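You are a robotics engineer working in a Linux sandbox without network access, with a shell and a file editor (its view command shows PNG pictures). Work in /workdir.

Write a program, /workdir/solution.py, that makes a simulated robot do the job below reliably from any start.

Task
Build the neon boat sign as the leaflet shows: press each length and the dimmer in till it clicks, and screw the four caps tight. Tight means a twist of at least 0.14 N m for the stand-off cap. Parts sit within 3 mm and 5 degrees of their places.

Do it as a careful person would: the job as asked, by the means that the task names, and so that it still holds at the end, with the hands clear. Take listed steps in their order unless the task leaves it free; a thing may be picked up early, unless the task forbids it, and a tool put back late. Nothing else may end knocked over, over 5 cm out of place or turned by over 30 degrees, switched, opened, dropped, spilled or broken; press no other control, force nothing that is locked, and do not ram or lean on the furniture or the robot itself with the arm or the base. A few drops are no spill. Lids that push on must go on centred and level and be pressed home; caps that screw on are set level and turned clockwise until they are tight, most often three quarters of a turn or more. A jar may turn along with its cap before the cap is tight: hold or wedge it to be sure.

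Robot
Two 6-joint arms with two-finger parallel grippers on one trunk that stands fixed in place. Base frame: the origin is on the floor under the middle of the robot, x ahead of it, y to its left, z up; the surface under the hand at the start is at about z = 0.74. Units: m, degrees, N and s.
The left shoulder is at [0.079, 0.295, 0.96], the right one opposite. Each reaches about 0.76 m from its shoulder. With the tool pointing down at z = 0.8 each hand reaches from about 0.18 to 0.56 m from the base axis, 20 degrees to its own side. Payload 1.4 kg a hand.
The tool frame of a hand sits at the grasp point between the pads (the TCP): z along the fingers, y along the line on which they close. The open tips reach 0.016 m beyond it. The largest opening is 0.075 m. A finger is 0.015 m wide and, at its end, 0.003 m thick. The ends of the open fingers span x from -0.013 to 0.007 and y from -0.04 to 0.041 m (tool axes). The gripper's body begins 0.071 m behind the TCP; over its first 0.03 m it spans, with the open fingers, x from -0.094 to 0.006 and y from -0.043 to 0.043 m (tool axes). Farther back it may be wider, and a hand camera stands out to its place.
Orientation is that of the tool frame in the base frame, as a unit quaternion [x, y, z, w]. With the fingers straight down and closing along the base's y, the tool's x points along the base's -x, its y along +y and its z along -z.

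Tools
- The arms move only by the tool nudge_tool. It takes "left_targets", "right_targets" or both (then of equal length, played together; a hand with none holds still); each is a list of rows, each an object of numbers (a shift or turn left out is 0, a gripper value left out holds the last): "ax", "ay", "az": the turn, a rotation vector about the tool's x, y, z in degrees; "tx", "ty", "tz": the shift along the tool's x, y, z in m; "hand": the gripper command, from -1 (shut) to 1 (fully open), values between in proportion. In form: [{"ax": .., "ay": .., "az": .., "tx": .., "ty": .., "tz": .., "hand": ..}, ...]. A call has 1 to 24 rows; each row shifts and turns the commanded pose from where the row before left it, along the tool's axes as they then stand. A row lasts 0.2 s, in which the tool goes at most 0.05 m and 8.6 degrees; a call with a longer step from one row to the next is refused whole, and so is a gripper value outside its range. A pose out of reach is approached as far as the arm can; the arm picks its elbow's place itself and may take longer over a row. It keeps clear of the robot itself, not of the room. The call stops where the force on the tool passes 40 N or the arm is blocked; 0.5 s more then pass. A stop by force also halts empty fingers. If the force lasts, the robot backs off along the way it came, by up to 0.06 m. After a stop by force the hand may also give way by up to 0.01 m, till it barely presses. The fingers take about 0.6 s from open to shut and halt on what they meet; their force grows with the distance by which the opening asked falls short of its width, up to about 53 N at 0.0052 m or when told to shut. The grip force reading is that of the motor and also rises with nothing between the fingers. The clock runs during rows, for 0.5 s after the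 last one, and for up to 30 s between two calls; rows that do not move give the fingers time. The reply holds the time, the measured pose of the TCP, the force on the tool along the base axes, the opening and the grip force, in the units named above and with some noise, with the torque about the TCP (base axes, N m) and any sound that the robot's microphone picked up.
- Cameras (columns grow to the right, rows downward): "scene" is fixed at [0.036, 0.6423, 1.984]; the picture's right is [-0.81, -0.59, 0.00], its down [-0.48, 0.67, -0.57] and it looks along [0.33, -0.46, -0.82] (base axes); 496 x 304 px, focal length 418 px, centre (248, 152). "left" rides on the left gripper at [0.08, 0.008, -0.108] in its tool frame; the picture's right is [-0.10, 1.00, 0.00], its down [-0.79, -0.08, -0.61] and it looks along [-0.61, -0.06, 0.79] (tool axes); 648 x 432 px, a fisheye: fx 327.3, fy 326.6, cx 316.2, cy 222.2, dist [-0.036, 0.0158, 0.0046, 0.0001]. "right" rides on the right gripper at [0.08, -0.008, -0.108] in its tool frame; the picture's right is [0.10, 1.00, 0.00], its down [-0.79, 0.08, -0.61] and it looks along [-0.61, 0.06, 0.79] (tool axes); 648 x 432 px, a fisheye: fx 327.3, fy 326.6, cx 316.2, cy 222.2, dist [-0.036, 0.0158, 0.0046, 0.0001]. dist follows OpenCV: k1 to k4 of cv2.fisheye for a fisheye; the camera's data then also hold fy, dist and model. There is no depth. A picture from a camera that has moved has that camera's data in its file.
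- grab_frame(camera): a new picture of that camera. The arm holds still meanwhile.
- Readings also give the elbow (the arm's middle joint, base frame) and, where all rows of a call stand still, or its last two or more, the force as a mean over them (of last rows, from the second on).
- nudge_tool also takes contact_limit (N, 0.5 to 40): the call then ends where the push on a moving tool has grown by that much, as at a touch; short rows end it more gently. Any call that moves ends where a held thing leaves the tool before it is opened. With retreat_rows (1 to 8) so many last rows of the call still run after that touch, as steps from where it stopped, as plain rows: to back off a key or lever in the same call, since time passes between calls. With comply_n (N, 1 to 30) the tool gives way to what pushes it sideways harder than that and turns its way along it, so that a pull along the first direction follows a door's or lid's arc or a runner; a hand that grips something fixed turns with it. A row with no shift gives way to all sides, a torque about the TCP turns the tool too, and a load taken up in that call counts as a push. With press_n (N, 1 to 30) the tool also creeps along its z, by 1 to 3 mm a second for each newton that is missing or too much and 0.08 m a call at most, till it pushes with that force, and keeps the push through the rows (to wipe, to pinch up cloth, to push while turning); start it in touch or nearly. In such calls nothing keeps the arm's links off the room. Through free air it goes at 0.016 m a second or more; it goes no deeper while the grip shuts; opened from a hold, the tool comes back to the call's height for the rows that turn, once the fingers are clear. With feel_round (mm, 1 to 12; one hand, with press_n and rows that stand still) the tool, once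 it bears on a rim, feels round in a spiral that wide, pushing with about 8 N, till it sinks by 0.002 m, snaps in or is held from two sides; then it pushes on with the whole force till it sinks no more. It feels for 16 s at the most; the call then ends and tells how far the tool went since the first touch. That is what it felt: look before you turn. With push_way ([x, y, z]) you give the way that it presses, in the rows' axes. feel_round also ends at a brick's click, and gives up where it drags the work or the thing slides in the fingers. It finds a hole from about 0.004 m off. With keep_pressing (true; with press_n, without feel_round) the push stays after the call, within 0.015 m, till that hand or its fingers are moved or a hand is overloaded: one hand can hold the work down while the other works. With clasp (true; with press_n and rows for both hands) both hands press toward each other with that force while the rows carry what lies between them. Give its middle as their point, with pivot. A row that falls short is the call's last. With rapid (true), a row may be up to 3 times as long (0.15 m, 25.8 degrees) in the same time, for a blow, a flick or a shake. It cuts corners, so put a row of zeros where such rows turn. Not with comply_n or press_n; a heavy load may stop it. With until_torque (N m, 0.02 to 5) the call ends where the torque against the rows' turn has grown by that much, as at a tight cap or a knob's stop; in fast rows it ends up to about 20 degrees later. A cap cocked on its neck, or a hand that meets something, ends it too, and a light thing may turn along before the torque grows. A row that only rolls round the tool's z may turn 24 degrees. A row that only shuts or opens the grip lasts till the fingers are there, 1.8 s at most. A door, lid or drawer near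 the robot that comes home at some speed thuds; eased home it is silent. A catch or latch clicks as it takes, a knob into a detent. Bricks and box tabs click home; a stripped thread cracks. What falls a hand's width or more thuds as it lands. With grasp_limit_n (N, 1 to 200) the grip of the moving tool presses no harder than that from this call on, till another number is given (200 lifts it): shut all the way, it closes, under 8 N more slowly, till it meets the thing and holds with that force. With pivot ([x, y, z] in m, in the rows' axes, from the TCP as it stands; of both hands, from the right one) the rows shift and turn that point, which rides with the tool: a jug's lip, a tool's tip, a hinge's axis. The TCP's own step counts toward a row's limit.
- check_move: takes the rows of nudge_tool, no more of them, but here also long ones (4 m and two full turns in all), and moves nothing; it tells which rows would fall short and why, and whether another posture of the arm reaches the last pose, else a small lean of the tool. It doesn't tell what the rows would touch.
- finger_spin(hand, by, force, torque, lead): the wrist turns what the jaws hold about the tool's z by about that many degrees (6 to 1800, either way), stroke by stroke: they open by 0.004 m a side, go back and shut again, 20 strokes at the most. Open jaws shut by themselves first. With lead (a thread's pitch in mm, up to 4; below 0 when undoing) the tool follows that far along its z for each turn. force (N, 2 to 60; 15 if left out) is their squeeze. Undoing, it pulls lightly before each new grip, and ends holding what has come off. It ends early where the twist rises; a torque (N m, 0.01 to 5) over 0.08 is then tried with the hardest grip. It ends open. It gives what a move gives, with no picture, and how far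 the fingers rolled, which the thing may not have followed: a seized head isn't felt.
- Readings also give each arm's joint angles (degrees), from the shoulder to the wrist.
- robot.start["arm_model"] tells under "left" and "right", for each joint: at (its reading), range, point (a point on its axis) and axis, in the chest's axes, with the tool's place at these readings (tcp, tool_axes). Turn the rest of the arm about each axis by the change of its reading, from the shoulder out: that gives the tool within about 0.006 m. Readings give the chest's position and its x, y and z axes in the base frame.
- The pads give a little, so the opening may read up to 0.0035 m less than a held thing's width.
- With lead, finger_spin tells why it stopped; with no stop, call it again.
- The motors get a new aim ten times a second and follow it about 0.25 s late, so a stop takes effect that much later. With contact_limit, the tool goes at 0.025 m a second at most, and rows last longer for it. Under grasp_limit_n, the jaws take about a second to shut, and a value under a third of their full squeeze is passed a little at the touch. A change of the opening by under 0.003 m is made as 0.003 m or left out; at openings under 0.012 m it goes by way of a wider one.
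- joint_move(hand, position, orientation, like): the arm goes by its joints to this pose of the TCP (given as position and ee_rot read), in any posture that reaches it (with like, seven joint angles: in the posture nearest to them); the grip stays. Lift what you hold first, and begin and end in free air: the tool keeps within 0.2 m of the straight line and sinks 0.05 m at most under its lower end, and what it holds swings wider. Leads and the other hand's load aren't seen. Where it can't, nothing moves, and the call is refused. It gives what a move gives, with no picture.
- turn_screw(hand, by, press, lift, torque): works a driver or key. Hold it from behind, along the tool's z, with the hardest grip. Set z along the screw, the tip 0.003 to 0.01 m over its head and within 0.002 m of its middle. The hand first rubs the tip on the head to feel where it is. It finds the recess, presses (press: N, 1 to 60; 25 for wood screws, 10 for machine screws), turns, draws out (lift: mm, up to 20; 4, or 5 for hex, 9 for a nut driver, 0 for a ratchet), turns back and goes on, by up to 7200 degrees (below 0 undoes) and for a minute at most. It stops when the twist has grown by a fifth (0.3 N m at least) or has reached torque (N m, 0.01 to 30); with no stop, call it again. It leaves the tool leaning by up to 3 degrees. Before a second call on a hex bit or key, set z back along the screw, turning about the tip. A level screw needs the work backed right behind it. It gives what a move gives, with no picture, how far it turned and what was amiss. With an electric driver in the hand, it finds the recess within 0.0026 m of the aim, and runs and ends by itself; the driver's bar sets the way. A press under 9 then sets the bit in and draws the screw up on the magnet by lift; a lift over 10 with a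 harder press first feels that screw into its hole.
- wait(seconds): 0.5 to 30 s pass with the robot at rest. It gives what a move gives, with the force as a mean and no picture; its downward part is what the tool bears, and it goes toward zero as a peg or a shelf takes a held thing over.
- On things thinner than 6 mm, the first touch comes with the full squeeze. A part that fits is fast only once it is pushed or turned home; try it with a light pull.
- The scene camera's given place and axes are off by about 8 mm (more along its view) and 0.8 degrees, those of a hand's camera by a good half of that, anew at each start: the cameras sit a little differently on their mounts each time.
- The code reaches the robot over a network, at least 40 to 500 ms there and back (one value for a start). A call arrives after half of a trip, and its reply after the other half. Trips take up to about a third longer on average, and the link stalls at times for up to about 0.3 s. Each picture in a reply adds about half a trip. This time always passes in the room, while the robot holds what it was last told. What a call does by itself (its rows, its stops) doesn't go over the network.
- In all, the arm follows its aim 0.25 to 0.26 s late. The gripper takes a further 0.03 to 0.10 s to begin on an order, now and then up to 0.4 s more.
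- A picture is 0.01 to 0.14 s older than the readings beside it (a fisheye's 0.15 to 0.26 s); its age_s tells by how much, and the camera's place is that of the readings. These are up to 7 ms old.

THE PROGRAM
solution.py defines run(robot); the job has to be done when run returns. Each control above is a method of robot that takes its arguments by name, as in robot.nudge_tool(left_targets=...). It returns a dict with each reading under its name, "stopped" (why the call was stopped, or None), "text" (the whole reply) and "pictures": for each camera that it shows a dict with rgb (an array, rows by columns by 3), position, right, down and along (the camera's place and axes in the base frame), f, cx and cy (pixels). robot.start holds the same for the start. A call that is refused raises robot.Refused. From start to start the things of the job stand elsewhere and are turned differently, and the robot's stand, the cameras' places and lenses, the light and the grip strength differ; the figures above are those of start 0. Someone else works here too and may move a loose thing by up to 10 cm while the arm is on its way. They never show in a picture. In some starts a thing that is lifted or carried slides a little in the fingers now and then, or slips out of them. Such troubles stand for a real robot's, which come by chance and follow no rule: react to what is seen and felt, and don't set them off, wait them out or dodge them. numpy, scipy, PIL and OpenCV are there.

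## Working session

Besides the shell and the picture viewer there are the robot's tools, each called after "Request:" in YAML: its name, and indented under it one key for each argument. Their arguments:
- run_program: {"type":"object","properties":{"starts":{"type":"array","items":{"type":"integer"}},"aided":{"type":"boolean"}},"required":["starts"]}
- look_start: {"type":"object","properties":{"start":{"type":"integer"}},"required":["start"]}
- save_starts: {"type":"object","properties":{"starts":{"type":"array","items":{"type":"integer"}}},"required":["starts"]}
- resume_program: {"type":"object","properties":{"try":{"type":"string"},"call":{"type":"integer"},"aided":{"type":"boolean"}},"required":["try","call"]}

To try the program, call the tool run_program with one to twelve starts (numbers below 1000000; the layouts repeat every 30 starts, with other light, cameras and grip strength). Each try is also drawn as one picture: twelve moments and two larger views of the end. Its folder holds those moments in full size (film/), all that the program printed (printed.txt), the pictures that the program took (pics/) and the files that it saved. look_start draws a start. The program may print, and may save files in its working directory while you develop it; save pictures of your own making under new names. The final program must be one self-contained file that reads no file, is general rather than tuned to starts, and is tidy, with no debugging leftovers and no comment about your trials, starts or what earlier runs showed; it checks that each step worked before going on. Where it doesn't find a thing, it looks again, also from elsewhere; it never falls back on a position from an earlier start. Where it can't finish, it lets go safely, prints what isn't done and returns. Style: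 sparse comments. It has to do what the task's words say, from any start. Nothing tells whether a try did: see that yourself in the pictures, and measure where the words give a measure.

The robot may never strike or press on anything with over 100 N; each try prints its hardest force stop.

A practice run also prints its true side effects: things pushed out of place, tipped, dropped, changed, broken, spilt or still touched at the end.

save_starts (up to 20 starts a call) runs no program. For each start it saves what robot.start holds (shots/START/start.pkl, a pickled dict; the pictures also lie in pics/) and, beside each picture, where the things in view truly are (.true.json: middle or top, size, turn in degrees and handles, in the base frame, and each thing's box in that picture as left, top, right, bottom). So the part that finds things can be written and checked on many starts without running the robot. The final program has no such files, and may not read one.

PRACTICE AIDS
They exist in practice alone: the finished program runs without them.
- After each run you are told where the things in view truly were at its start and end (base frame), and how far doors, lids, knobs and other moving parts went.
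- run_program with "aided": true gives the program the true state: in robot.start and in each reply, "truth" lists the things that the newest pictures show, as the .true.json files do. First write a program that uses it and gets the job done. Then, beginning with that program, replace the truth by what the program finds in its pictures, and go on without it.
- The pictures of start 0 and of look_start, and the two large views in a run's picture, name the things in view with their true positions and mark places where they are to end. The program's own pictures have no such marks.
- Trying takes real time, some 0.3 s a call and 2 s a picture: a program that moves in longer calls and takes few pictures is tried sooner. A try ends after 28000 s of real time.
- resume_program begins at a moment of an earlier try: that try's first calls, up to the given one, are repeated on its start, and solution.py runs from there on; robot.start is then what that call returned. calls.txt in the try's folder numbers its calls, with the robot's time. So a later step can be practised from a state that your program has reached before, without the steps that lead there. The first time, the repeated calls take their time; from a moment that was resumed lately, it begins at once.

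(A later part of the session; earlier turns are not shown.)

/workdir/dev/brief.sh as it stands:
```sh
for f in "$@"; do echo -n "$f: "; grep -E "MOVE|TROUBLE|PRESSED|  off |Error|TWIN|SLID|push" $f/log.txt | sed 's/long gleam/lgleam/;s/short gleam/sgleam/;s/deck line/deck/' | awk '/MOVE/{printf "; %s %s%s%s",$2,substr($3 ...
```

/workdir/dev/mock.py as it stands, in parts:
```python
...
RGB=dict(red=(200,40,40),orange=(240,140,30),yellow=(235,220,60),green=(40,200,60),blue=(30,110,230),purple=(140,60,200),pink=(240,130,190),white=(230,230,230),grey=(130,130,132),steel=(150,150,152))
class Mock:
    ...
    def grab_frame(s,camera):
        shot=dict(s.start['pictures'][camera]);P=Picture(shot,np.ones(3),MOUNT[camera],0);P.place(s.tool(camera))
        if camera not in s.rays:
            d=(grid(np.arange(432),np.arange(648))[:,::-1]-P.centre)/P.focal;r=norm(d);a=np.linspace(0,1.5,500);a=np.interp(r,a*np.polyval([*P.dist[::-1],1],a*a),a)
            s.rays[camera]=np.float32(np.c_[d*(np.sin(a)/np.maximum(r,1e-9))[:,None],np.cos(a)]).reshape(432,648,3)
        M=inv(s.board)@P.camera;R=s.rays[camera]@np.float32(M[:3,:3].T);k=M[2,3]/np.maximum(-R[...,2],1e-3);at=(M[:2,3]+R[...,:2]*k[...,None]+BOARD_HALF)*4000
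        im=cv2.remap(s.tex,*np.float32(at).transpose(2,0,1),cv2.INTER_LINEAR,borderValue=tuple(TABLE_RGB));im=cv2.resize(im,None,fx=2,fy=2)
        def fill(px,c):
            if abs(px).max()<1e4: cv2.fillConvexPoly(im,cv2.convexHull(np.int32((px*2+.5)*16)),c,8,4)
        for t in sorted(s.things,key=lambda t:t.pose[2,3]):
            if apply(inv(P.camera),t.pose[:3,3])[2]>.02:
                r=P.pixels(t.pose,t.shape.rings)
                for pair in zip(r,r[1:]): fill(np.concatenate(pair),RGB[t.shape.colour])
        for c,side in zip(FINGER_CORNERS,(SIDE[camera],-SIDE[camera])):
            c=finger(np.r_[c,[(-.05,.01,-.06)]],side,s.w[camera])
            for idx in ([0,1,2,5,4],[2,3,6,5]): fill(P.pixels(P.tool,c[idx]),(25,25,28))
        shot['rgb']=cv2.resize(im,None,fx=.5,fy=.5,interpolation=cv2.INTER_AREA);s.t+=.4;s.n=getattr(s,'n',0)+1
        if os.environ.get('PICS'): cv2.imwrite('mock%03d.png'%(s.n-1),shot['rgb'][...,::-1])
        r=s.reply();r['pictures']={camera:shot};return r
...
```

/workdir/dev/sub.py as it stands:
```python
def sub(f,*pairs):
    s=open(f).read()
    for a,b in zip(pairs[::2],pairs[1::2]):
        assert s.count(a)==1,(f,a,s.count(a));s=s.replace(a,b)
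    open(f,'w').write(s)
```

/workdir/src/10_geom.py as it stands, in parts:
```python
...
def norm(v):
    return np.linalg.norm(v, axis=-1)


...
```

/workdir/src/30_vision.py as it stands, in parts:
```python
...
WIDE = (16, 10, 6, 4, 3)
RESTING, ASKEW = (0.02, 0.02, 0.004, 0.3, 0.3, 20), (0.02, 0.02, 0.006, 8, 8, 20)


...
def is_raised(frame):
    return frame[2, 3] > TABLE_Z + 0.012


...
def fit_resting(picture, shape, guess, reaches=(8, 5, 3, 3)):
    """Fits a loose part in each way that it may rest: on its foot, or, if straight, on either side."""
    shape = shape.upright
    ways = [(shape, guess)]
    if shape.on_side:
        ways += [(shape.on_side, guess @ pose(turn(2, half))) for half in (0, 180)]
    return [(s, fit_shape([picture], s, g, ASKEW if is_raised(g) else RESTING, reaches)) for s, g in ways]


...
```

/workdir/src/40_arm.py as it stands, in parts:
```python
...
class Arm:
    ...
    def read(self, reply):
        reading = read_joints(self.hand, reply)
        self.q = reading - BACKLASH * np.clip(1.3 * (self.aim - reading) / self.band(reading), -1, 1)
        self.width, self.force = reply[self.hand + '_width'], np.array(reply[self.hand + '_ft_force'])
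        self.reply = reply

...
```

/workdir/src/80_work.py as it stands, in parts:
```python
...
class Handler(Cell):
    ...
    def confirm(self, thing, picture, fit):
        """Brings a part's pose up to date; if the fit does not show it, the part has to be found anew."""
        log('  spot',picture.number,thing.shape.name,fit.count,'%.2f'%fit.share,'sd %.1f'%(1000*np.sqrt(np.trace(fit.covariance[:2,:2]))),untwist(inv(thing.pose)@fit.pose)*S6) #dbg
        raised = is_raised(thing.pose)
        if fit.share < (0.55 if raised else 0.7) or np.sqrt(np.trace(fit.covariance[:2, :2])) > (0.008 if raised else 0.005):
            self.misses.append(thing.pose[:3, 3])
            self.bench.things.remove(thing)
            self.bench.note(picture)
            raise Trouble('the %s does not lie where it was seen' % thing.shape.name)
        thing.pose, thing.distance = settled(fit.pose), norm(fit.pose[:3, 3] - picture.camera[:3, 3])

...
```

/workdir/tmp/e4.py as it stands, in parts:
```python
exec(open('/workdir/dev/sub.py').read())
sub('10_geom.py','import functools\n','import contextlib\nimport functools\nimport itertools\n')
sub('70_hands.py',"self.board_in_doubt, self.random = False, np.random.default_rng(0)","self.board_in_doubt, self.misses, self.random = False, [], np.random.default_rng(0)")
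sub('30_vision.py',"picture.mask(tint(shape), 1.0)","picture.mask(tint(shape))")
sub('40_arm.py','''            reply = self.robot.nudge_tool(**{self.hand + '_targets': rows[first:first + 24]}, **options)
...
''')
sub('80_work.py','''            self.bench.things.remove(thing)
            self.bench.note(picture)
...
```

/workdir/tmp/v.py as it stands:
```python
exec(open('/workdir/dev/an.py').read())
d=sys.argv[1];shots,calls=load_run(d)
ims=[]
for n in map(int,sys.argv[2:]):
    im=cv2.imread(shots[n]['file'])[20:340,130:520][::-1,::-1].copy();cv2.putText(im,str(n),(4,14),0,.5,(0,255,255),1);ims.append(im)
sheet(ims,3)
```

```bash
cd /workdir; sed -n '/MOVE pennant/,$p' tmp/m4/log.txt | cut -c1-190 | head -70
```

```text
MOVE pennant left cost 0.1 roll None from [0.4  0.43 0.74] to [-0.03  0.11] hold [-3.65  7.27 28.  ] tilt 0 t 236.7999999999982 call 153
  ways [np.float64(48.6), np.float64(0.2), np.float64(3.4)]
  spot 54 pennant 33 1.00 sd 1.2 [-0.64  0.32  0.48  0.    0.   -0.23]
  close 23 1.00 [-0.22 -0.03  0.12  0.01 -0.    0.23] open 0 z 0.6
  touch miss [-1.54  2.42 -4.9 ] F [0. 0. 0.]
  drag miss [ 0.02 25.83 -6.46] F [0. 0. 0.]
checkpoint c161 call 161 t 251.99999999999773
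MOVE pennant left cost 7.8 seat None from [0.39 0.43 0.74] to [-0.03  0.11] hold [-17.31   0.    21.1 ] tilt 47 t 251.99999999999773 call 161
  ways [np.float64(0.2), np.float64(22.1), np.float64(22.2)]
  spot 56 pennant 33 1.00 sd 5.5 [-0.87 -0.4   0.66  0.01  0.01  0.3 ]
TROUBLE the pennant does not lie where it was seen 
checkpoint c163 call 163 t 255.39999999999762
  search 57 [0.39 0.43] [('pennant', array([0.39, 0.43, 0.74]))] []
MOVE pennant left cost 7.8 carry [0.3  0.17] from [0.39 0.43 0.74] to [-0.03  0.11] hold [ 3.45  0.   18.5 ] tilt 0 t 259.59999999999746 call 165
  ways [np.float64(0.2), np.float64(35.0), np.float64(67.7)]
  spot 58 pennant 33 1.00 sd 1.1 [ 0.18  0.17  0.2   0.01 -0.    0.12]
  close 33 1.00 [-0.13 -0.14  0.13  0.01  0.   -0.05] open 0.033 z 0.3
  grip miss [ 0.13  0.01 -0.41  0.01  0.04 -0.08]
  hold 60 w 11.7 14 1.00 1.00 doubt 0 0 [-0.15  0.13 -0.01  0.14 -0.01 -0.09]
  hold 61 w 11.7 14 1.00 1.00 doubt 0 0 [-0.15  0.13 -0.01  0.14 -0.01 -0.08]
  put miss [ 0.04 -0.06 -0.26  0.02  0.02  0.06] F [-1.71  0.55  7.24]
checkpoint c180 call 180 t 284.59999999999667
MOVE pennant right cost 4.4 seat None from [0.3  0.17 0.74] to [-0.03  0.11] hold [19.31 -0.   17.8 ] tilt 47 t 284.59999999999667 call 180
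  ways [np.float64(0.2), np.float64(21.1), np.float64(23.3)]
  spot 62 pennant 33 1.00 sd 5.7 [ 1.2   0.91  0.11  0.01 -0.01 -0.29]
TROUBLE the pennant does not lie where it was seen 
checkpoint c183 call 183 t 295.39999999999617
  search 63 [0.3  0.17] [('pennant', array([0.3 , 0.17, 0.74]))] []
MOVE pennant right cost 4.4 seat None from [0.3  0.17 0.74] to [-0.03  0.11] hold [-19.31   0.    17.8 ] tilt 47 t 304.99999999999574 call 186
  ways [np.float64(0.2), np.float64(23.5), np.float64(22.3)]
  spot 64 pennant 33 1.00 sd 5.6 [-2.34 -1.12  0.18 -0.01  0.01 -0.36]
TROUBLE the pennant does not lie where it was seen 
checkpoint c189 call 189 t 314.3999999999953
  search 65 [0.3  0.17] [('pennant', array([0.3 , 0.17, 0.74]))] []
MOVE pennant right cost 5.3 seat None from [0.3  0.17 0.74] to [-0.03  0.11] hold [ 6.69  0.   17.8 ] tilt 47 t 323.7999999999949 call 192
  ways [np.float64(0.2), np.float64(24.6), np.float64(22.5)]
  spot 66 pennant 33 1.00 sd 4.5 [-2.11 -1.06  0.19 -0.01  0.01 -0.17]
  close 33 1.00 [ 0.05  0.05 -0.09 -0.01  0.02  0.06] open 0.033 z 0.1
  grip miss [-0.15  0.22  0.29 -0.59 -0.11  0.53]
  hold 68 w 11.7 16 1.00 1.00 doubt 1 0 [-0.07 -0.25 -0.26 -0.12  0.1   0.45]
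  hold 69 w 11.7 16 1.00 1.00 doubt 1 1 [-0.07 -0.25 -0.26 -0.13  0.09  0.47]
  board 69 176 0.94 [ 0.74 -0.69 -0.51  0.07 -0.05  0.03] sd [0.25 0.1  0.16]
  hold 70 w 11.7 16 1.00 1.00 doubt 1 0 [-0.07 -0.25 -0.26 -0.09  0.11  0.44]
  board 70 162 0.91 [-0.    0.    0.01  0.02 -0.02  0.03] sd [0.27 0.1  0.15]
  hover miss [-0.19 -0.09  0.07  0.01 -0.28  0.01] worst 0.2
  hold 71 w 11.7 16 1.00 0.94 doubt 3 16 [-0.06 -0.24 -0.25 -0.29 -0.04  0.51]
  board 71 112 0.84 [ 0.1   0.27  0.04  0.03 -0.01 -0.1 ] sd [0.25 0.19 0.12]
  off [ 0.2   0.2   0.2  -1.06 -1.17 -1.11  3.24  3.25  3.25] F [0. 0. 0.] []
    push 13 of 16 slant [0. 0.] F [1.44 0.85 7.62] lead [ 0.14  5.36  3.25  7.56 -4.65  1.35] w 11.7 False
    push 19 of 19 slant [0.05 0.05] F [ 0.21  0.12 14.17] lead [ 0.19  7.96  4.51  9.86 -6.58  1.59] w 11.7 False
    push 26 of 26 slant [0.3 0.2] F [-6.3  -3.51 20.86] lead [ 0.47  9.9   4.7   4.36 -9.29  0.23] w 11.7 False
  PRESSED pennant False short 0.0
  hold 72 w 11.7 16 1.00 1.00 doubt 1 0 [-0.07 -0.25 -0.26 -0.11  0.1   0.44]
  board 72 99 0.81 [-0.09  0.01 -0.01 -0.01  0.01 -0.02] sd [0.24 0.2  0.12]
  off [ 1.15  1.15  1.15 -3.19 -3.26 -3.23  0.31  0.07  0.19] F [0. 0. 0.] []
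  board 73 187 0.92 [ 1.15  0.6  -0.05 -0.03  0.01 -0.01] sd [0.32 0.17 0.2 ]
  end [] 360.79999999999376
checkpoint c216 call 216 t 360.79999999999376
TOP pennant right 0.022920000000000003 [0. 0.] cost 2.4 tilt 41 t 360.79999999999376 call 216
  board 74 136 0.96 [ 1.04 -0.03 -0.39  0.12 -0.06 -0.18] sd [0.12 0.34 0.19]
  touch [ 0.52 -1.15 -0.62] F [0. 0. 0.]
  board 75 147 0.97 [-0.19 -0.04  0.1  -0.06  0.05  0.01] sd [0.09 0.31 0.14]
  truth []
    push 13 of 15 slant [0. 0.] F [2.05 0.95 5.33] lead [-0.13  4.41  2.83  7.32  3.77  0.51] w 22.9 False
    push 19 of 20 slant [0.05 0.05] F [-0.15 -0.24 14.31] lead [0.3  7.78 4.42 9.61 6.23 0.87] w 22.9 False
    push 26 of 26 slant [0.25 0.15] F [-5.28 -3.03 21.27] lead [0.25 9.87 4.81 5.61 9.03 1.47] w 22.9 False
    push 34 of 27 slant [0.35 0.2 ] F [-8.15 -4.57 22.36] lead [0.29 9.9  4.37 1.92 9.7  1.69] w 22.9 False
  PRESSED pennant False
  board 76 159 0.99 [-0.28 -0.11  0.05 -0.01  0.01 -0.01] sd [0.14 0.33 0.19]
  end [] 379.59999999999326
```

```bash
cd /workdir/src; cat > ../tmp/e5.py <<'E'
exec(open('/workdir/dev/sub.py').read())
sub('30_vision.py','''RESTING, ASKEW = (0.02, 0.02, 0.004, 0.3, 0.3, 20), (0.02, 0.02, 0.006, 8, 8, 20)
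''','',
'''    shape = shape.upright
    ways = [(shape, guess)]
''','''    shape, height = shape.upright, 0.001 + 0.007 * norm(guess[:3, 3] - picture.camera[:3, 3])
    spreads = (0.02, 0.02, 0.006, 8, 8, 20) if is_raised(guess) else (0.02, 0.02, height, 0.3, 0.3, 20)
    ways = [(shape, guess)]
''','ASKEW if is_raised(g) else RESTING','spreads')
sub('80_work.py','(0.008 if raised else 0.005)','(0.01 if raised else 0.0065)')
sub('../dev/mock.py','''                for pair in zip(r,r[1:]): fill(np.concatenate(pair),RGB[t.shape.colour])
''','''                for pair in zip(r,r[1:]): fill(np.concatenate(pair),(80,80,82) if t.shape.name=='cap' else RGB[t.shape.colour])
                if t.shape.name=='cap': fill(r[-1],RGB['steel'])
''')
E
python3 ../tmp/e5.py; cd ..; python3 dev/build.py dev/harness.py dev/x9.py; export OMP_NUM_THREADS=1; (timeout 550 python3 dev/mock.py 6 > tmp/o4 2>&1 &  timeout 550 python3 dev/mock.py 2 > tmp/o2 2>&1; wait); cat tmp/o4 tmp/o2; sh dev/brief.sh tmp/m6 tmp/m2; sed -n '/MOVE cap/,$p' tmp/m2/log.txt | cut -c1-200 | sed -n 1,45p
```

```text
2172 lines
t 428 cpu 40 fixed 0
t 475 cpu 39 fixed 0
tmp/m6: ; cap l1.7..; cap r1.3..
tmp/m2: ; cap r1.1..; cap r1.1..
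MOVE cap right cost 1.1 seat None from [ 0.34 -0.29  0.74] to [ 0.16 -0.12] hold [-0.55  0.   18.5 ] tilt 0 t 84.8000000000004 call 52
  ways [np.float64(0.4)]
  spot 24 cap 48 1.00 sd 1.0 [ 0.15  0.69  0.29 -0.   -0.01  0.  ]
  close 48 1.00 [-0.04  0.15  0.02  0.   -0.01 -0.  ] open 0.046 z 0.3
  grip miss [ 0.04  0.07  0.11 -0.28 -0.08  0.2 ]
  hold 26 w 24.7 27 1.00 1.00 doubt 1 0 [-0.06 -0.07 -0.05 -0.2  -0.06 -0.01]
  stroke 135.0 tilt 0
  hold 27 w 24.7 25 0.93 0.93 doubt 33 32 [-0.06 -0.08 -0.05 -0.22 -0.07 -0.01]
  board 27 164 0.98 [ 0.03  0.56  0.2   0.02  0.02 -0.15] sd [0.3  0.13 0.43]
  hold 28 w 24.7 24 0.89 0.89 doubt 39 39 [-0.06 -0.05 -0.06 -0.15 -0.06 -0.  ]
  board 28 148 0.97 [-0.03  0.12 -0.14  0.03  0.01  0.01] sd [0.3  0.13 0.5 ]
  hover miss [ 0.1  -0.01 -0.19 -0.03 -0.08 -0.79] worst 0.4
  hold 29 w 24.7 27 1.00 1.00 doubt 1 1 [-0.05 -0.09 -0.07 -0.27 -0.09 -0.01]
  board 29 130 0.98 [-0.09  0.   -0.18 -0.04 -0.   -0.  ] sd [0.31 0.14 0.54]
  off [ 1.93  1.93 -2.2  -2.2   4.04  4.04] F [-1.69 -0.26  7.72] []
  hold 30 w 24.7 24 0.89 0.89 doubt 39 39 [-0.06 -0.05 -0.06 -0.15 -0.06 -0.  ]
  board 30 147 0.96 [-0.01 -0.2   0.03  0.02 -0.01  0.03] sd [0.3  0.13 0.5 ]
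  hover miss [ 0.11  0.   -0.17 -0.02 -0.08 -0.79] worst 0.4
  hold 31 w 24.7 27 1.00 1.00 doubt 1 1 [-0.05 -0.09 -0.07 -0.27 -0.09 -0.01]
  board 31 130 0.98 [-0.18 -0.01 -0.06 -0.03  0.01  0.01] sd [0.31 0.14 0.54]
  off [ 1.93  1.93 -2.2  -2.2   4.05  4.05] F [-1.64 -0.25  7.48] []
checkpoint cap70 call 70 t 110.40000000000062
   set 31 at [-1.29  2.62  4.05] yaw 0.8 lead [ 0.25  1.95  0.61 -0.8   0.59 -0.52] lagz 0.72 F [-1.64 -0.25  7.48] M [0, 0, 0] w 24.7 [] t 110.40000000000062
   grip 12 31 at [-0.98  2.77  3.97] yaw 0.9 lead [-0.07 -0.24  0.05 -0.21  0.03  0.02] lagz -0.09 F [0. 0. 0.] M [0, 0, 0] w 24.7 [] t 111.60000000000062
  ADRIFT [  5.05  -3.63   4.33  -0.08   0.08 -33.56]
   turn 0 32 at [-0.89  1.17  1.78] yaw -6.4 lead [-5.6   4.41 -5.42 -1.27 -0.05 34.43] lagz -40.00 F [-21.91  10.57  21.64] M [0, 0, 0] w 24.7 [] t 115.00000000000065
  ADRIFT [ 12.43  -4.43   4.61   0.67   0.39 -71.19]
   turn 0 33 at [-0.88  1.18  1.77] yaw -6.4 lead [-12.98   5.22  -3.43  -2.02  -0.44  72.06] lagz -85.03 F [-33.92  36.13  28.1 ] M [0, 0, 0] w 24.7 [] t 120.20000000000068
   turn 0 34 at [ 0.39 -2.7   2.05] yaw -132.6 lead [-0.81 -0.15  1.4  -1.5  -1.1   3.02] lagz -3.86 F [-0.04  0.74  0.18] M [0, 0, 0] w 24.7 [] t 125.40000000000072
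   open 35 at [ 0.16 -2.76  2.05] yaw -132.6 lead [ 0.07 -0.23  0.05 -0.21  0.04  0.  ] lagz 0.08 F [0. 0. 0.] M [0, 0, 0] w 36.0 [] t 127.00000000000072
  board 36 125 0.98 [ 0.12  0.05  0.02 -0.03 -0.01 -0.01] sd [0.33 0.17 0.59]
   back 36 at [0.08 0.19 0.84] yaw -0.0 lead [ 0.53 -1.01  1.03 -1.37  1.07 -0.71] lagz 1.27 F [0. 0. 0.] M [0, 0, 0] w 36.0 [] t 134.40000000000052
   grip 12 36 at [0.56 0.34 0.81] yaw 0.2 lead [-0.12 -0.23  0.05 -0.21  0.04  0.03] lagz -0.15 F [0. 0. 0.] M [0, 0, 0] w 24.7 [] t 135.6000000000005
  ADRIFT [  5.83  -4.87   5.23  -0.03   0.1  -38.26]
   turn 1 37 at [0.47 1.12 0.84] yaw -0.9 lead [-6.38  5.66 -6.32 -1.32 -0.06 39.13] lagz -45.48 F [-27.32  11.72  29.79] M [0, 0, 0] w 24.7 [] t 139.0000000000004
  ADRIFT [ 13.21  -5.27   5.68   0.16   0.42 -75.89]
   turn 1 38 at [0.48 1.13 0.84] yaw -0.9 lead [-13.76   6.07  -4.49  -1.48  -0.48  76.75] lagz -90.51 F [-39.39  37.06  33.3 ] M [0, 0, 0] w 24.7 [] t 144.2000000000003
   turn 1 39 at [0.04 0.8  1.11] yaw -134.7 lead [-0.62  0.62  0.37 -1.36 -1.05  1.12] lagz -1.77 F [-0.15  0.45  0.01] M [0, 0, 0] w 24.7 [] t 149.4000000000002
   open 40 at [-0.41  0.76  1.03] yaw -134.8 lead [ 0.13 -0.25  0.05 -0.21  0.04  0.01] lagz 0.12 F [0. 0. 0.] M [0, 0, 0] w 36.0 [] t 151.0000000000002
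  board 41 125 0.98 [ 0.08 -0.02  0.07 -0.03 -0.   -0.02] sd [0.32 0.17 0.56]
   back 41 at [0.3  0.29 1.04] yaw 0.0 lead [ 0.52 -0.95  1.03 -1.37  1.02 -0.7 ] lagz 1.24 F [0. 0. 0.] M [0, 0, 0] w 36.0 [] t 158.39999999999992
   grip 12 41 at [0.81 0.43 1.03] yaw 0.2 lead [-0.13 -0.23  0.05 -0.21  0.04  0.04] lagz -0.16 F [0. 0. 0.] M [0, 0, 0] w 24.7 [] t 159.5999999999999
  ADRIFT [  5.83  -4.89   5.23  -0.02   0.18 -38.19]
   turn 2 42 at [0.71 1.28 1.06] yaw -1.0 lead [-6.38  5.68 -6.31 -1.33 -0.14 39.05] lagz -45.41 F [-27.59  11.92  29.54] M [0, 0, 0] w 24.7 [] t 162.9999999999998
  ADRIFT [ 13.22  -5.29   5.67   0.18   0.5  -75.81]
```

Request:
run_program:
  starts: [0,2,3,4,6]
  aided: true

```text
start 0: the program ran to its end; ended at 403 s after 228 calls; force stops 0; side effects: none; picture: runs/017_start0/film.png
truly, at the start (base frame, m): sign backboard middle [0.495, -0.05, 0.758], turned -90.0 degrees; neon wave middle [0.399, -0.376, 0.748], turned -92.0 degrees; neon wave middle [0.662, -0.372, 0.748], turned 89.0 degrees; neon hull middle [0.308, 0.091, 0.748], turned -84.0 degrees; neon deck line middle [0.458, 0.213, 0.746], turned -102.0 degrees; neon mast middle [0.41, 0.268, 0.748], turned 5.0 degrees; neon pennant middle [0.743, 0.376, 0.746], turned 158.0 degrees; neon mainsail middle [0.554, 0.204, 0.748], turned -88.0 degrees; neon jib middle [0.534, 0.327, 0.748], turned -88.0 degrees; neon sun middle [0.605, -0.577, 0.748], turned 45.0 degrees; neon horizon middle [0.397, -0.584, 0.746], turned 77.0 degrees; long neon gleam middle [0.649, 0.191, 0.746], turned 115.0 degrees; short neon gleam middle [0.553, 0.428, 0.746], turned 7.0 degrees; neon gull middle [0.455, -0.283, 0.748], turned -98.0 degrees; neon gull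 middle [0.517, -0.362, 0.748], turned 102.0 degrees; dimmer middle [0.337, 0.258, 0.75], turned 63.0 degrees
truly, at the end (base frame, m): sign backboard middle [0.495, -0.05, 0.758], turned -90.0 degrees; neon wave middle [0.399, -0.376, 0.748], turned -92.0 degrees; neon wave middle [0.662, -0.372, 0.748], turned 89.0 degrees; neon hull middle [0.308, 0.091, 0.748], turned -84.0 degrees; neon deck line middle [0.454, 0.01, 0.776], turned -90.0 degrees; neon mast middle [0.543, 0.01, 0.776], turned 90.0 degrees; neon pennant middle [0.743, 0.376, 0.746], turned 158.0 degrees; neon mainsail middle [0.554, 0.204, 0.748], turned -88.0 degrees; neon jib middle [0.534, 0.327, 0.748], turned -88.0 degrees; neon sun middle [0.605, -0.577, 0.748], turned 45.0 degrees; neon horizon middle [0.397, -0.584, 0.746], turned 77.0 degrees; long neon gleam middle [0.649, 0.191, 0.746], turned 115.0 degrees; short neon gleam middle [0.553, 0.428, 0.746], turned 7.0 degrees; neon gull middle [0.57, -0.162, 0.776], turned -90.0 degrees; neon gull middle [0.596, -0.102, 0.776], turned -89.0 degrees; dimmer middle [0.553, 0.1, 0.779], turned 90.0 degrees

start 2: the program ran to its end; ended at 483 s after 257 calls; force stops 0; side effects: none; picture: runs/017_start2/film.png
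truly, at the start (base frame, m): sign backboard middle [0.394, -0.061, 0.758], turned -97.0 degrees; neon wave middle [0.265, -0.332, 0.748], turned -85.0 degrees; neon wave middle [0.303, -0.433, 0.748], turned -6.0 degrees; neon hull middle [0.223, 0.265, 0.748], turned -121.0 degrees; neon deck line middle [0.619, 0.309, 0.746], turned 92.0 degrees; neon mast middle [0.319, 0.245, 0.748], turned 5.0 degrees; neon pennant middle [0.345, 0.435, 0.746], turned 99.0 degrees; neon mainsail middle [0.416, 0.206, 0.748], turned -82.0 degrees; neon jib middle [0.427, 0.309, 0.748], turned -97.0 degrees; neon sun middle [0.506, -0.613, 0.748], turned -46.0 degrees; neon horizon middle [0.384, -0.354, 0.746], turned 26.0 degrees; long neon gleam middle [0.513, 0.312, 0.746], turned -78.0 degrees; short neon gleam middle [0.501, 0.416, 0.746], turned 54.0 degrees; neon gull middle [0.385, -0.543, 0.748], turned 1.0 degrees; neon gull middle [0.306, -0.55, 0.748], turned -57.0 degrees; dimmer middle [0.27, 0.451, 0.75], turned -162.0 degrees
truly, at the end (base frame, m): sign backboard middle [0.39, -0.06, 0.758], turned -98.0 degrees; neon wave middle [0.265, -0.332, 0.748], turned -85.0 degrees; neon wave middle [0.303, -0.433, 0.748], turned -6.0 degrees; neon hull middle [0.223, 0.265, 0.748], turned -121.0 degrees; neon deck line middle [0.619, 0.309, 0.746], turned 92.0 degrees; neon mast middle [0.319, 0.245, 0.748], turned 5.0 degrees; neon pennant middle [0.345, 0.435, 0.746], turned 99.0 degrees; neon mainsail middle [0.416, 0.206, 0.748], turned -82.0 degrees; neon jib middle [0.427, 0.309, 0.748], turned -97.0 degrees; neon sun middle [0.506, -0.613, 0.748], turned -46.0 degrees; neon horizon middle [0.384, -0.354, 0.746], turned 26.0 degrees; long neon gleam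 middle [0.513, 0.312, 0.746], turned -78.0 degrees; short neon gleam middle [0.501, 0.416, 0.746], turned 54.0 degrees; neon gull middle [0.385, -0.543, 0.748], turned 1.0 degrees; neon gull middle [0.306, -0.55, 0.748], turned -57.0 degrees; dimmer middle [0.27, 0.451, 0.75], turned -162.0 degrees

start 3: the program ran to its end; ended at 418 s after 241 calls; force stops 0; side effects: none; picture: runs/017_start3/film.png
truly, at the start (base frame, m): sign backboard middle [0.412, -0.203, 0.758], turned -92.0 degrees; neon wave middle [0.219, -0.389, 0.748], turned 97.0 degrees; neon wave middle [0.311, -0.489, 0.748], turned -106.0 degrees; neon hull middle [0.251, 0.13, 0.748], turned -86.0 degrees; neon deck line middle [0.553, 0.2, 0.746], turned 25.0 degrees; neon mast middle [0.311, 0.115, 0.748], turned -4.0 degrees; neon pennant middle [0.307, 0.285, 0.746], turned 29.0 degrees; neon mainsail middle [0.41, 0.055, 0.748], turned -87.0 degrees; neon jib middle [0.608, 0.074, 0.748], turned 1.0 degrees; neon sun middle [0.401, -0.475, 0.748], turned -66.0 degrees; neon horizon middle [0.322, -0.646, 0.746], turned -22.0 degrees; long neon gleam middle [0.515, 0.295, 0.746], turned -53.0 degrees; short neon gleam middle [0.423, 0.251, 0.746], turned 123.0 degrees; neon gull middle [0.216, -0.572, 0.748], turned -145.0 degrees; neon gull middle [0.429, -0.604, 0.748], turned 108.0 degrees; dimmer middle [0.36, 0.264, 0.75], turned -176.0 degrees
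truly, at the end (base frame, m): sign backboard middle [0.412, -0.203, 0.758], turned -92.0 degrees; neon wave middle [0.219, -0.389, 0.748], turned 97.0 degrees; neon wave middle [0.311, -0.489, 0.748], turned -106.0 degrees; neon hull middle [0.251, 0.13, 0.748], turned -86.0 degrees; neon deck line middle [0.553, 0.2, 0.746], turned 25.0 degrees; neon mast middle [0.311, 0.115, 0.748], turned -4.0 degrees; neon pennant middle [0.526, -0.182, 0.776], turned 87.0 degrees; neon mainsail middle [0.41, 0.055, 0.748], turned -87.0 degrees; neon jib middle [0.608, 0.074, 0.748], turned 1.0 degrees; neon sun middle [0.427, -0.311, 0.776], turned -92.0 degrees; neon horizon middle [0.322, -0.646, 0.746], turned -22.0 degrees; long neon gleam middle [0.515, 0.295, 0.746], turned -53.0 degrees; short neon gleam middle [0.423, 0.251, 0.746], turned 123.0 degrees; neon gull middle [0.511, -0.258, 0.776], turned -92.0 degrees; neon gull middle [0.483, -0.317, 0.776], turned -91.0 degrees; dimmer middle [0.476, -0.055, 0.779], turned -92.0 degrees

start 4: the program ran to its end; ended at 410 s after 277 calls; force stops 0; side effects: none; picture: runs/017_start4/film.png
truly, at the start (base frame, m): sign backboard middle [0.499, -0.045, 0.758], turned -92.0 degrees; neon wave middle [0.326, -0.534, 0.748], turned 94.0 degrees; neon wave middle [0.358, -0.364, 0.748], turned -55.0 degrees; neon hull middle [0.343, 0.287, 0.748], turned -83.0 degrees; neon deck line middle [0.508, 0.257, 0.746], turned 81.0 degrees; neon mast middle [0.404, 0.236, 0.748], turned 2.0 degrees; neon pennant middle [0.402, 0.423, 0.746], turned 83.0 degrees; neon mainsail middle [0.607, 0.462, 0.748], turned -36.0 degrees; neon jib middle [0.642, 0.233, 0.748], turned -10.0 degrees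; neon sun middle [0.722, -0.385, 0.748], turned -69.0 degrees; neon horizon middle [0.542, -0.493, 0.746], turned 179.0 degrees; long neon gleam middle [0.511, 0.422, 0.746], turned 106.0 degrees; short neon gleam middle [0.325, 0.464, 0.746], turned 143.0 degrees; neon gull middle [0.311, -0.177, 0.748], turned -66.0 degrees; neon gull middle [0.423, -0.571, 0.748], turned -137.0 degrees; dimmer middle [0.449, 0.483, 0.75], turned -49.0 degrees
truly, at the end (base frame, m): sign backboard middle [0.499, -0.045, 0.758], turned -92.0 degrees; neon wave middle [0.326, -0.534, 0.748], turned 94.0 degrees; neon wave middle [0.358, -0.364, 0.748], turned -55.0 degrees; neon hull middle [0.343, 0.287, 0.748], turned -83.0 degrees; neon deck line middle [0.508, 0.257, 0.746], turned 81.0 degrees; neon mast middle [0.404, 0.236, 0.748], turned 2.0 degrees; neon pennant middle [0.402, 0.423, 0.746], turned 83.0 degrees; neon mainsail middle [0.607, 0.462, 0.748], turned -36.0 degrees; neon jib middle [0.642, 0.233, 0.748], turned -10.0 degrees; neon sun middle [0.722, -0.385, 0.748], turned -69.0 degrees; neon horizon middle [0.542, -0.493, 0.746], turned 179.0 degrees; long neon gleam middle [0.511, 0.422, 0.746], turned 106.0 degrees; short neon gleam middle [0.417, -0.15, 0.776], turned 88.0 degrees; neon gull middle [0.569, -0.16, 0.776], turned -92.0 degrees; neon gull middle [0.597, -0.102, 0.776], turned -93.0 degrees; dimmer middle [0.563, 0.102, 0.779], turned -93.0 degrees

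start 6: the program ran to its end; ended at 472 s after 236 calls; force stops 0; side effects: none; picture: runs/017_start6/film.png
truly, at the start (base frame, m): sign backboard middle [0.455, 0.001, 0.758], turned -90.0 degrees; neon wave middle [0.439, -0.438, 0.748], turned -171.0 degrees; neon wave middle [0.344, -0.292, 0.748], turned -93.0 degrees; neon hull middle [0.31, 0.298, 0.748], turned -91.0 degrees; neon deck line middle [0.266, 0.004, 0.746], turned -118.0 degrees; neon mast middle [0.516, 0.264, 0.746], turned -119.0 degrees; neon pennant middle [0.361, 0.487, 0.746], turned 113.0 degrees; neon mainsail middle [0.669, 0.306, 0.748], turned -133.0 degrees; neon jib middle [0.509, 0.396, 0.748], turned 87.0 degrees; neon sun middle [0.626, -0.342, 0.748], turned -86.0 degrees; neon horizon middle [0.426, -0.34, 0.746], turned -49.0 degrees; long neon gleam middle [0.412, 0.464, 0.746], turned -90.0 degrees; short neon gleam middle [0.613, 0.55, 0.746], turned 170.0 degrees; neon gull middle [0.526, -0.359, 0.748], turned -166.0 degrees; neon gull middle [0.289, -0.521, 0.748], turned -55.0 degrees; dimmer middle [0.384, 0.343, 0.75], turned 118.0 degrees
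truly, at the end (base frame, m): sign backboard middle [0.454, 0.0, 0.758], turned -89.0 degrees; neon wave middle [0.439, -0.438, 0.748], turned -171.0 degrees; neon wave middle [0.344, -0.292, 0.748], turned -93.0 degrees; neon hull middle [0.31, 0.298, 0.748], turned -91.0 degrees; neon deck line middle [0.266, 0.004, 0.746], turned -118.0 degrees; neon mast middle [0.516, 0.264, 0.746], turned -119.0 degrees; neon pennant middle [0.361, 0.487, 0.746], turned 113.0 degrees; neon mainsail middle [0.669, 0.306, 0.748], turned -133.0 degrees; neon jib middle [0.509, 0.396, 0.748], turned 87.0 degrees; neon sun middle [0.626, -0.342, 0.748], turned -86.0 degrees; neon horizon middle [0.426, -0.34, 0.746], turned -49.0 degrees; long neon gleam middle [0.412, 0.464, 0.746], turned -90.0 degrees; short neon gleam middle [0.613, 0.55, 0.746], turned 170.0 degrees; neon gull middle [0.526, -0.359, 0.748], turned -166.0 degrees; neon gull middle [0.289, -0.521, 0.748], turned -55.0 degrees; dimmer middle [0.384, 0.343, 0.75], turned 118.0 degrees
```

```bash
cd /workdir; sh dev/brief.sh runs/017*; sed -n '/MOVE cap/,$p' runs/017_start2/log.txt | grep -v "^  board\|^  hold" | sed 's/(\[0.39[0-9]*, -0.06[0-9]*, 0.758\], -9[78].0, 0, {[^}]*})//' | cut -c1-260 | sed -n 1,75p
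```

```text
runs/017_start0: ; gull r2.8. OK26; gull r5.3M; gull r3.1. OK26; mast l0.8. OK26; deck l0.3R; deck l0.6. OK13; dimmer l0.7. OK26; sgleam l0.0R; sgleam l1.3 [TROUBLE the sgleam rests on another side than it seemed to ]; sgleam l0.1R; sgleam l1.6 [TROUBLE the sgleam rests on another side than it seemed to ]; sgleam l0.1R; sgleam l3.1 [TROUBLE the sgleam rests on another side than it seemed to ]
runs/017_start2: ; cap r1.1~..; cap r1.1~..
runs/017_start3: ; pennant l0.0R; pennant l4.3M; pennant r1.1... OK13; dimmer l1.4. OK26; sun r1.0. OK26; gull r2.9. OK26; gull r3.0.. OK26; lgleam l0.0R; lgleam l4.5M [TROUBLE the lgleam rests on another side than it seemed to ]; lgleam l0.0R
runs/017_start4: ; gull r3.0. OK26; gull r3.2. NOSNAP13. NOSNAP13 OK19; dimmer l0.6. NOSNAP26.. NOSNAP34. OK19; sgleam l0.0R; sgleam l1.4 [TROUBLE the sgleam rests on another side than it seemed to ]; sgleam l0.2R; sgleam l1.4 [TROUBLE the sgleam rests on another side than it seemed to ]; sgleam l0.3R; sgleam l1.8..... OK26; pennant l0.1R
runs/017_start6: ; cap r1.3.; cap r1.1~~..
MOVE cap right cost 1.1 seat None from [ 0.49 -0.4   0.74] to [ 0.16 -0.12] hold [-0.51  0.22 18.5 ] tilt 0 t 86.6 call 52
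  ways [np.float64(3.7)]
  spot 24 cap 48 1.00 sd 0.9 [-1.12  0.41 -0.16  0.01  0.01  0.  ]
  close 47 0.98 [ 0.82  0.5   0.32  0.   -0.   -0.  ] open 0.046 z 0.2
  grip miss [ 2.61 -0.89  3.13 -0.48 -0.39  0.75]
  stroke 135.0 tilt 1
  SLID [ -4.56   1.77   6.94  -7.21 -16.21   0.07]
  hover miss [ 0.38 -0.44 -0.3   0.34  1.   -0.02] worst 0.7
  off [-6.01 -6.01  3.88  3.88 13.26 13.26] F [-2.2  2.  12.8] []
  hover miss [ 0.1  -0.62  0.83  1.25 -0.39  1.07] worst 0.9
  off [-5.88 -5.88  4.07  4.07 12.53 12.53] F [-1.7  4.1 16.6] []
checkpoint cap75 call 75 t 128.2
   set 31 at [ 3.06 -6.47 12.53] yaw -1.2 lead [-0.89  3.55  2.   -1.74  1.12  0.34] lagz -1.57 F [-1.7  4.1 16.6] M [0.08, 0.16, 0.01] w 23.8 [] t 128.2
   grip 12 31 at [ 3.07 -6.5  11.68] yaw -1.0 lead [-0.25 -0.57 -0.02 -0.03  0.29 -0.03] lagz -0.28 F [-0.4 -1.  -1. ] M [0.02, -0.09, 0.06] w 24.1 [] t 129.7
   turn 0 32 at [-0.66 -5.89 11.44] yaw -44.7 lead [-0.84  1.61 -0.28  0.54  1.86  0.81] lagz -2.20 F [-4.4 -2.5  4.5] M [-0.03, -0.05, 0.05] w 24.1 [] t 132.3
   turn 0 33 at [-2.98 -4.33 11.27] yaw -89.7 lead [-0.72 -0.62  1.31 -1.42  1.96  0.98] lagz -2.20 F [5.4 0.8 0.8] M [-0.05, 0.03, 0.07] w 24.1 [] t 135.4
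   turn 0 34 at [-4.95 -3.   11.18] yaw -135.1 lead [-0.14 -0.48  1.44 -1.86  1.74  1.21] lagz -1.61 F [ 5.2 -1.8  4. ] M [-0.06, 0.09, 0.1] w 24.1 [] t 138.5
   open 35 at [-4.47 -2.33 11.56] yaw -135.3 lead [-0.06  0.03 -0.34  0.01 -0.   -0.2 ] lagz 0.12 F [-2.5  0.  -0.1] M [-0.02, 0.01, 0.03] w 36.0 [] t 140.0
  ADRIFT [ 0.14 -1.88 -2.08 -4.25 -4.09 -0.9 ]
   back 36 at [  3.84 -39.08   9.25] yaw 1.4 lead [0.1  4.   2.98 7.13 4.9  2.18] lagz -3.32 F [ 4.4  1.2 14.1] M [0.22, 0.19, -0.02] w 35.3 [] t 152.7
   grip 12 36 at [  1.92 -45.37  11.37] yaw 1.5 lead [ 0.06 -0.21  0.32  0.51  1.34  0.15] lagz -0.25 F [2.2 0.9 0.4] M [-0.04, 0.15, -0.06] w 7.0 [] t 155.8
  #92 nudge_tool: stopped in row 10 (right hand): the held thing left the tool; the commanded pose is now the measured one
   STOP 37 at [  2.39 -21.09   8.46] yaw -44.5 lead [0. 0. 0. 0. 0. 0.] lagz 0.00 F [-0.1  0.4  1.2] M [-0.01, -0.09, 0.04] w 0.0 [] t 158.8
   open 38 at [ -4.59 -24.04   9.17] yaw -44.0 lead [ 0.21 -0.16 -0.    0.2   1.91  0.33] lagz -0.58 F [ 2.3 -0.3 -0.6] M [-0.07, -0.01, -0.03] w 36.0 [] t 161.2
  ADRIFT [-0.21 -2.21 -1.64 -4.91 -4.42 -0.6 ]
   back 39 at [  0.24 -38.33   9.41] yaw 1.6 lead [0.43 3.6  2.92 6.82 5.77 2.38] lagz -3.36 F [ 6.1  1.7 13.6] M [0.31, 0.17, -0.09] w 35.0 [] t 170.5
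   grip 12 39 at [ -2.03 -44.12  11.46] yaw 1.7 lead [ 0.15 -0.24  0.34  0.38  1.25  0.15] lagz -0.15 F [ 1.   1.1 -0.3] M [-0.04, -0.04, -0.01] w 6.6 [] t 173.6
  #103 nudge_tool: stopped in row 8 (right hand): the held thing left the tool; the commanded pose is now the measured one
   STOP 40 at [ -1.52 -11.25   8.27] yaw -40.1 lead [0. 0. 0. 0. 0. 0.] lagz 0.00 F [ 0.7  0.2 -0.7] M [-0.05, 0.0, -0.08] w 0.0 [] t 176.0
   open 41 at [-11.42 -17.85   9.16] yaw -39.2 lead [ 0.5  -0.11  0.16  0.65  2.63  0.76] lagz -0.93 F [ 2.1 -0.4  0.9] M [0.01, -0.08, 0.03] w 36.0 [] t 178.4
   back 42 at [  2.84 -21.93   9.1 ] yaw 0.8 lead [0.25 3.98 2.05 3.99 2.78 1.85] lagz -2.33 F [ 2.6  2.2 14. ] M [0.24, 0.22, -0.05] w 35.7 [] t 185.3
   grip 12 42 at [  1.61 -22.24  10.29] yaw 0.7 lead [ 0.04 -0.12 -0.   -0.3   0.37 -0.08] lagz 0.06 F [-1.   0.7  0.1] M [-0.09, 0.01, 0.01] w 0.0 [] t 188.6
   turn 3 43 at [  1.63 -10.79   8.44] yaw -44.9 lead [-0.61  1.97 -0.38  1.79  1.01  1.13] lagz -2.03 F [-3.5 -1.2  4.5] M [0.02, -0.1, 0.07] w 0.0 [] t 191.3
   turn 3 44 at [ -0.45 -10.02   8.41] yaw -90.2 lead [-0.58 -0.32  1.54 -0.58  0.88  0.88] lagz -1.66 F [4.5 2.2 3.1] M [-0.1, -0.03, 0.1] w 0.0 [] t 194.3
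   turn 3 45 at [-1.04 -9.12  9.01] yaw -135.6 lead [-0.34 -0.34  1.34 -0.5   0.07  0.87] lagz -1.18 F [ 5.1 -0.6  1.8] M [-0.01, 0.06, 0.06] w 0.0 [] t 197.3
   open 46 at [  2.84 -22.03  10.87] yaw -136.5 lead [-0.19 -0.22  0.26  2.1  -2.47 -0.63] lagz 0.75 F [ 3.2  1.4 -0.8] M [0.06, 0.1, 0.01] w 34.3 [] t 198.9
  ADRIFT [ 1.1  -2.94 -2.03 -3.88  0.76  0.  ]
   back 47 at [ 22.95 -36.97   8.15] yaw 1.0 lead [-2.4   4.8   4.06  6.79 -1.69 -0.42] lagz -1.75 F [-2.1 10.9 18.3] M [0.3, 0.2, -0.23] w 35.7 [] t 210.6
   grip 12 47 at [ 22.87 -48.36  11.34] yaw 1.0 lead [-0.1   0.09  0.55  1.29  1.76 -0.4 ] lagz 0.08 F [0.6 1.4 1. ] M [0.02, -0.14, -0.03] w 1.4 [] t 215.4
  #127 nudge_tool: stopped in row 7 (right hand): the held thing left the tool; the commanded pose is now the measured one
   STOP 48 at [  3.2  -12.76   8.61] yaw -38.6 lead [0. 0. 0. 0. 0. 0.] lagz 0.00 F [-0.2  1.4  1.2] M [-0.04, -0.01, 0.07] w 0.0 [] t 217.6
   open 49 at [  7.5  -10.97   9.64] yaw -39.1 lead [ 0.08 -0.15  0.04 -0.55 -1.42 -0.23] lagz 0.70 F [ 1.8  1.7 -0.3] M [0.04, -0.09, 0.05] w 36.0 [] t 220.1
   end 50 at [  7.19 -10.5   50.14] yaw -38.9 lead [-0.03 -1.69 -1.31  1.3  -0.02 -0.76] lagz 0.72 F [-0.6  0.1 -3.3] M [0.03, -0.1, -0.03] w 36.0 [] t 224.8
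checkpoint c135 call 135 t 224.8
MOVE cap right cost 1.1 seat None from [ 0.55 -0.37  0.74] to [0.16 0.12] hold [-2.18  0.46 19.4 ] tilt 12 t 224.8 call 135
  ways [np.float64(6.4)]
  spot 51 cap 47 0.98 sd 1.4 [-0.87 -0.54 -0.13  0.01 -0.02 -0.  ]
  close 42 0.88 [-1.2   0.09 -0.21  0.   -0.02 -0.  ] open 0.046 z -0.3
  grip miss [ 1.48  0.26  1.36 -0.28 -0.3   0.21]
  stroke 135.0 tilt 12
  SLID [ -5.08   0.68   5.98  -5.32 -21.73   0.03]
  hover miss [ 0.2   0.44 -0.55 -0.14  2.11  0.2 ] worst 1.0
  off [-0.71 -0.71  2.64  2.64 14.37 14.37] F [-7.2 -2.3  7.3] []
  hover miss [ 0.33  0.27 -0.53  1.11  1.78 -0.31] worst 1.0
  off [-0.87 -0.87  2.69  2.69 14.27 14.27] F [-7.2 -1.8  8.6] []
checkpoint cap156 call 156 t 254.6
   set 58 at [ 0.87 -2.69 14.27] yaw 0.3 lead [ 0.08  3.53  0.5  -0.36  0.01  0.41] lagz -0.34 F [-7.2 -1.8  8.6] M [0.11, 0.03, 0.04] w 23.8 [] t 254.6
   grip 20 58 at [ 1.35 -2.64 15.21] yaw 0.5 lead [-0.12 -0.17  0.11 -0.28  0.01  0.07] lagz -0.19 F [-2.5 -0.4  0.2] M [-0.06, 0.0, 0.03] w 23.8 [] t 256.1
   turn 0 59 at [-2.35 -0.92 14.64] yaw -135.1 lead [-0.4  -1.6   1.01 -1.26  1.14  1.09] lagz -1.53 F [ 8.6 -0.2  0.1] M [-0.08, 0.04, 0.1] w 23.8 [] t 263.2
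   open 60 at [-1.36 -0.14 14.75] yaw -135.1 lead [-0.18 -0.2  -0.06 -0.21 -0.01 -0.19] lagz 0.00 F [0.2 0.8 0.5] M [0.01, 0.02, 0.01] w 36.0 [] t 264.8
   back 61 at [ 2.38 -2.51  5.53] yaw -0.0 lead [ 0.08  2.59  0.9   1.86 -2.01  0.55] lagz -0.16 F [-0.3  1.2  5. ] M [0.14, 0.0, -0.04] w 36.0 [] t 274.7
   grip 20 61 at [ 2.64 -2.54  6.14] yaw -0.0 lead [-0.11 -0.18  0.03 -0.15  0.07 -0.06] lagz -0.05 F [-0.5 -0.1  0.3] M [0.01, -0.01, 0.04] w 24.1 [] t 276.6
   turn 1 62 at [-1.83 -3.24  6.33] yaw -135.0 lead [-0.36 -1.58  1.17 -0.93  0.94  1.21] lagz -1.59 F [ 9.2 -0.8  0.5] M [-0.08, 0.05, 0.05] w 24.1 [] t 283.7
   open 63 at [-1.98 -2.84  6.66] yaw -135.2 lead [ 0.01 -0.17 -0.08 -0.15 -0.12 -0.07] lagz 0.08 F [-0.8  0.4 -0.8] M [0.0, 0.01, -0.01] w 36.0 [] t 285.2
   back 64 at [-8.66  5.61  6.64] yaw 0.3 lead [ 0.66 -1.36  0.6  -3.46  3.21 -1.14] lagz 1.40 F [6.  1.1 1.1] M [-0.15, 0.0, -0.07] w 36.0 [] t 294.7
   grip 20 64 at [-10.1    6.77   7.06] yaw 0.2 lead [-0.02 -0.24 -0.06 -0.42  0.2  -0.03] lagz -0.02 F [-4.2 -1.8 -0.7] M [-0.04, 0.0, 0.02] w 23.8 [] t 297.0
   turn 2 65 at [-1.74 -1.48  6.19] yaw -135.0 lead [-0.48 -1.73  1.19 -1.27  1.17  1.06] lagz -1.58 F [ 7.1  0.1 -0.4] M [-0.09, 0.04, 0.06] w 23.8 [] t 306.5
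   open 66 at [ 0.31 -3.47  7.01] yaw -135.3 lead [-0.05 -0.11 -0.12  0.51 -0.62 -0.19] lagz 0.17 F [ 0.   0.4 -0.4] M [0.02, -0.05, 0.0] w 36.0 [] t 308.1
   back 67 at [-9.2   6.02  6.6 ] yaw 0.2 lead [ 0.69 -1.37  0.61 -3.65  3.15 -1.24] lagz 1.53 F [5.9 1.1 1.6] M [-0.12, -0.03, -0.05] w 35.7 [] t 318.8
   grip 20 67 at [-10.16   3.08   7.37] yaw 0.4 lead [-0.13 -0.2   0.03  0.34  0.91  0.07] lagz -0.35 F [-0.8  0.2 -0.9] M [-0.06, -0.13, -0.01] w 5.3 [] t 322.2
   turn 3 68 at [3.75 4.52 7.03] yaw -134.5 lead [-0.85 -1.98  1.25 -2.37 -0.05  1.31] lagz -2.13 F [ 9.1 -0.4 -0.5] M [-0.13, 0.14, 0.11] w 5.3 [] t 330.9
   open 69 at [3.97 5.34 7.15] yaw -134.6 lead [-0.08 -0.16 -0.08 -0.2  -0.05 -0.06] lagz -0.01 F [ 0.6 -1.  -0.4] M [-0.01, 0.05, 0.05] w 36.4 [] t 332.5
  ADRIFT [-0.28 -0.3   0.34  2.58 -1.74  0.64]
   back 70 at [-9.6   6.9   6.16] yaw 0.2 lead [ 0.63 -1.23  0.33 -3.79  3.14 -1.18] lagz 1.41 F [1.8 0.8 0.9] M [-0.17, -0.01, -0.06] w 36.4 [] t 343.7
   grip 20 70 at [-11.41   2.92   6.95] yaw 0.3 lead [ 0.   -0.15  0.04  0.49  0.99  0.07] lagz -0.23 F [-2.1 -0.6  0.5] M [-0.03, -0.12, -0.03] w 5.3 [] t 347.5
```

```bash
cd /workdir; grep -E "^  hold|^  board|SLID" runs/017_start2/log.txt | head -14 | cut -c1-150;  python3 tmp/v.py 017_start2 25 26 27 28 29 35
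```

```text
  hold 26 w 23.8 5 0.20 0.20 doubt 321 321 [-0.57  0.4  -0.48 -0.37 -0.21  0.16]
  hold 27 w 23.8 13 0.50 0.96 doubt 214 32 [-0.39  0.39 -0.58 -0.03  0.01  0.14]
  SLID [ -4.56   1.77   6.94  -7.21 -16.21   0.07]
  board 27 105 0.91 [-0.84  0.13  0.63  0.03  0.01  0.02] sd [0.45 0.18 0.4 ]
  hold 28 w 23.8 17 0.74 0.78 doubt 103 89 [-0.01  0.09  0.41 -0.29 -0.3  -0.  ]
  board 28 78 0.89 [ 0.26 -0.11 -0.11 -0.17  0.11 -0.01] sd [0.48 0.17 0.47]
  hold 29 w 23.8 20 0.83 0.83 doubt 75 74 [ 0.06  0.07  0.24 -0.16 -0.17 -0.  ]
  board 29 78 0.89 [ 0.53 -0.38 -0.66 -0.05 -0.11  0.05] sd [0.37 0.18 0.55]
  hold 30 w 23.8 18 0.78 0.78 doubt 87 88 [ 0.06  0.08  0.27 -0.2  -0.15 -0.  ]
  board 30 78 0.90 [-0.13  0.68  0.59  0.18 -0.04  0.  ] sd [0.39 0.18 0.57]
  hold 31 w 23.8 15 0.65 0.65 doubt 132 132 [ 0.1   0.13  0.02 -0.19  0.04 -0.01]
  board 31 77 0.93 [-0.22 -0.45 -0.46 -0.15  0.18 -0.03] sd [0.46 0.18 0.57]
  board 36 124 0.95 [ 0.35 -2.04 -0.2  -0.32  0.02  0.1 ] sd [0.24 0.12 0.36]
  board 39 120 0.95 [-0.8  -0.17  0.69  0.07  0.1  -0.1 ] sd [0.25 0.13 0.39]
```

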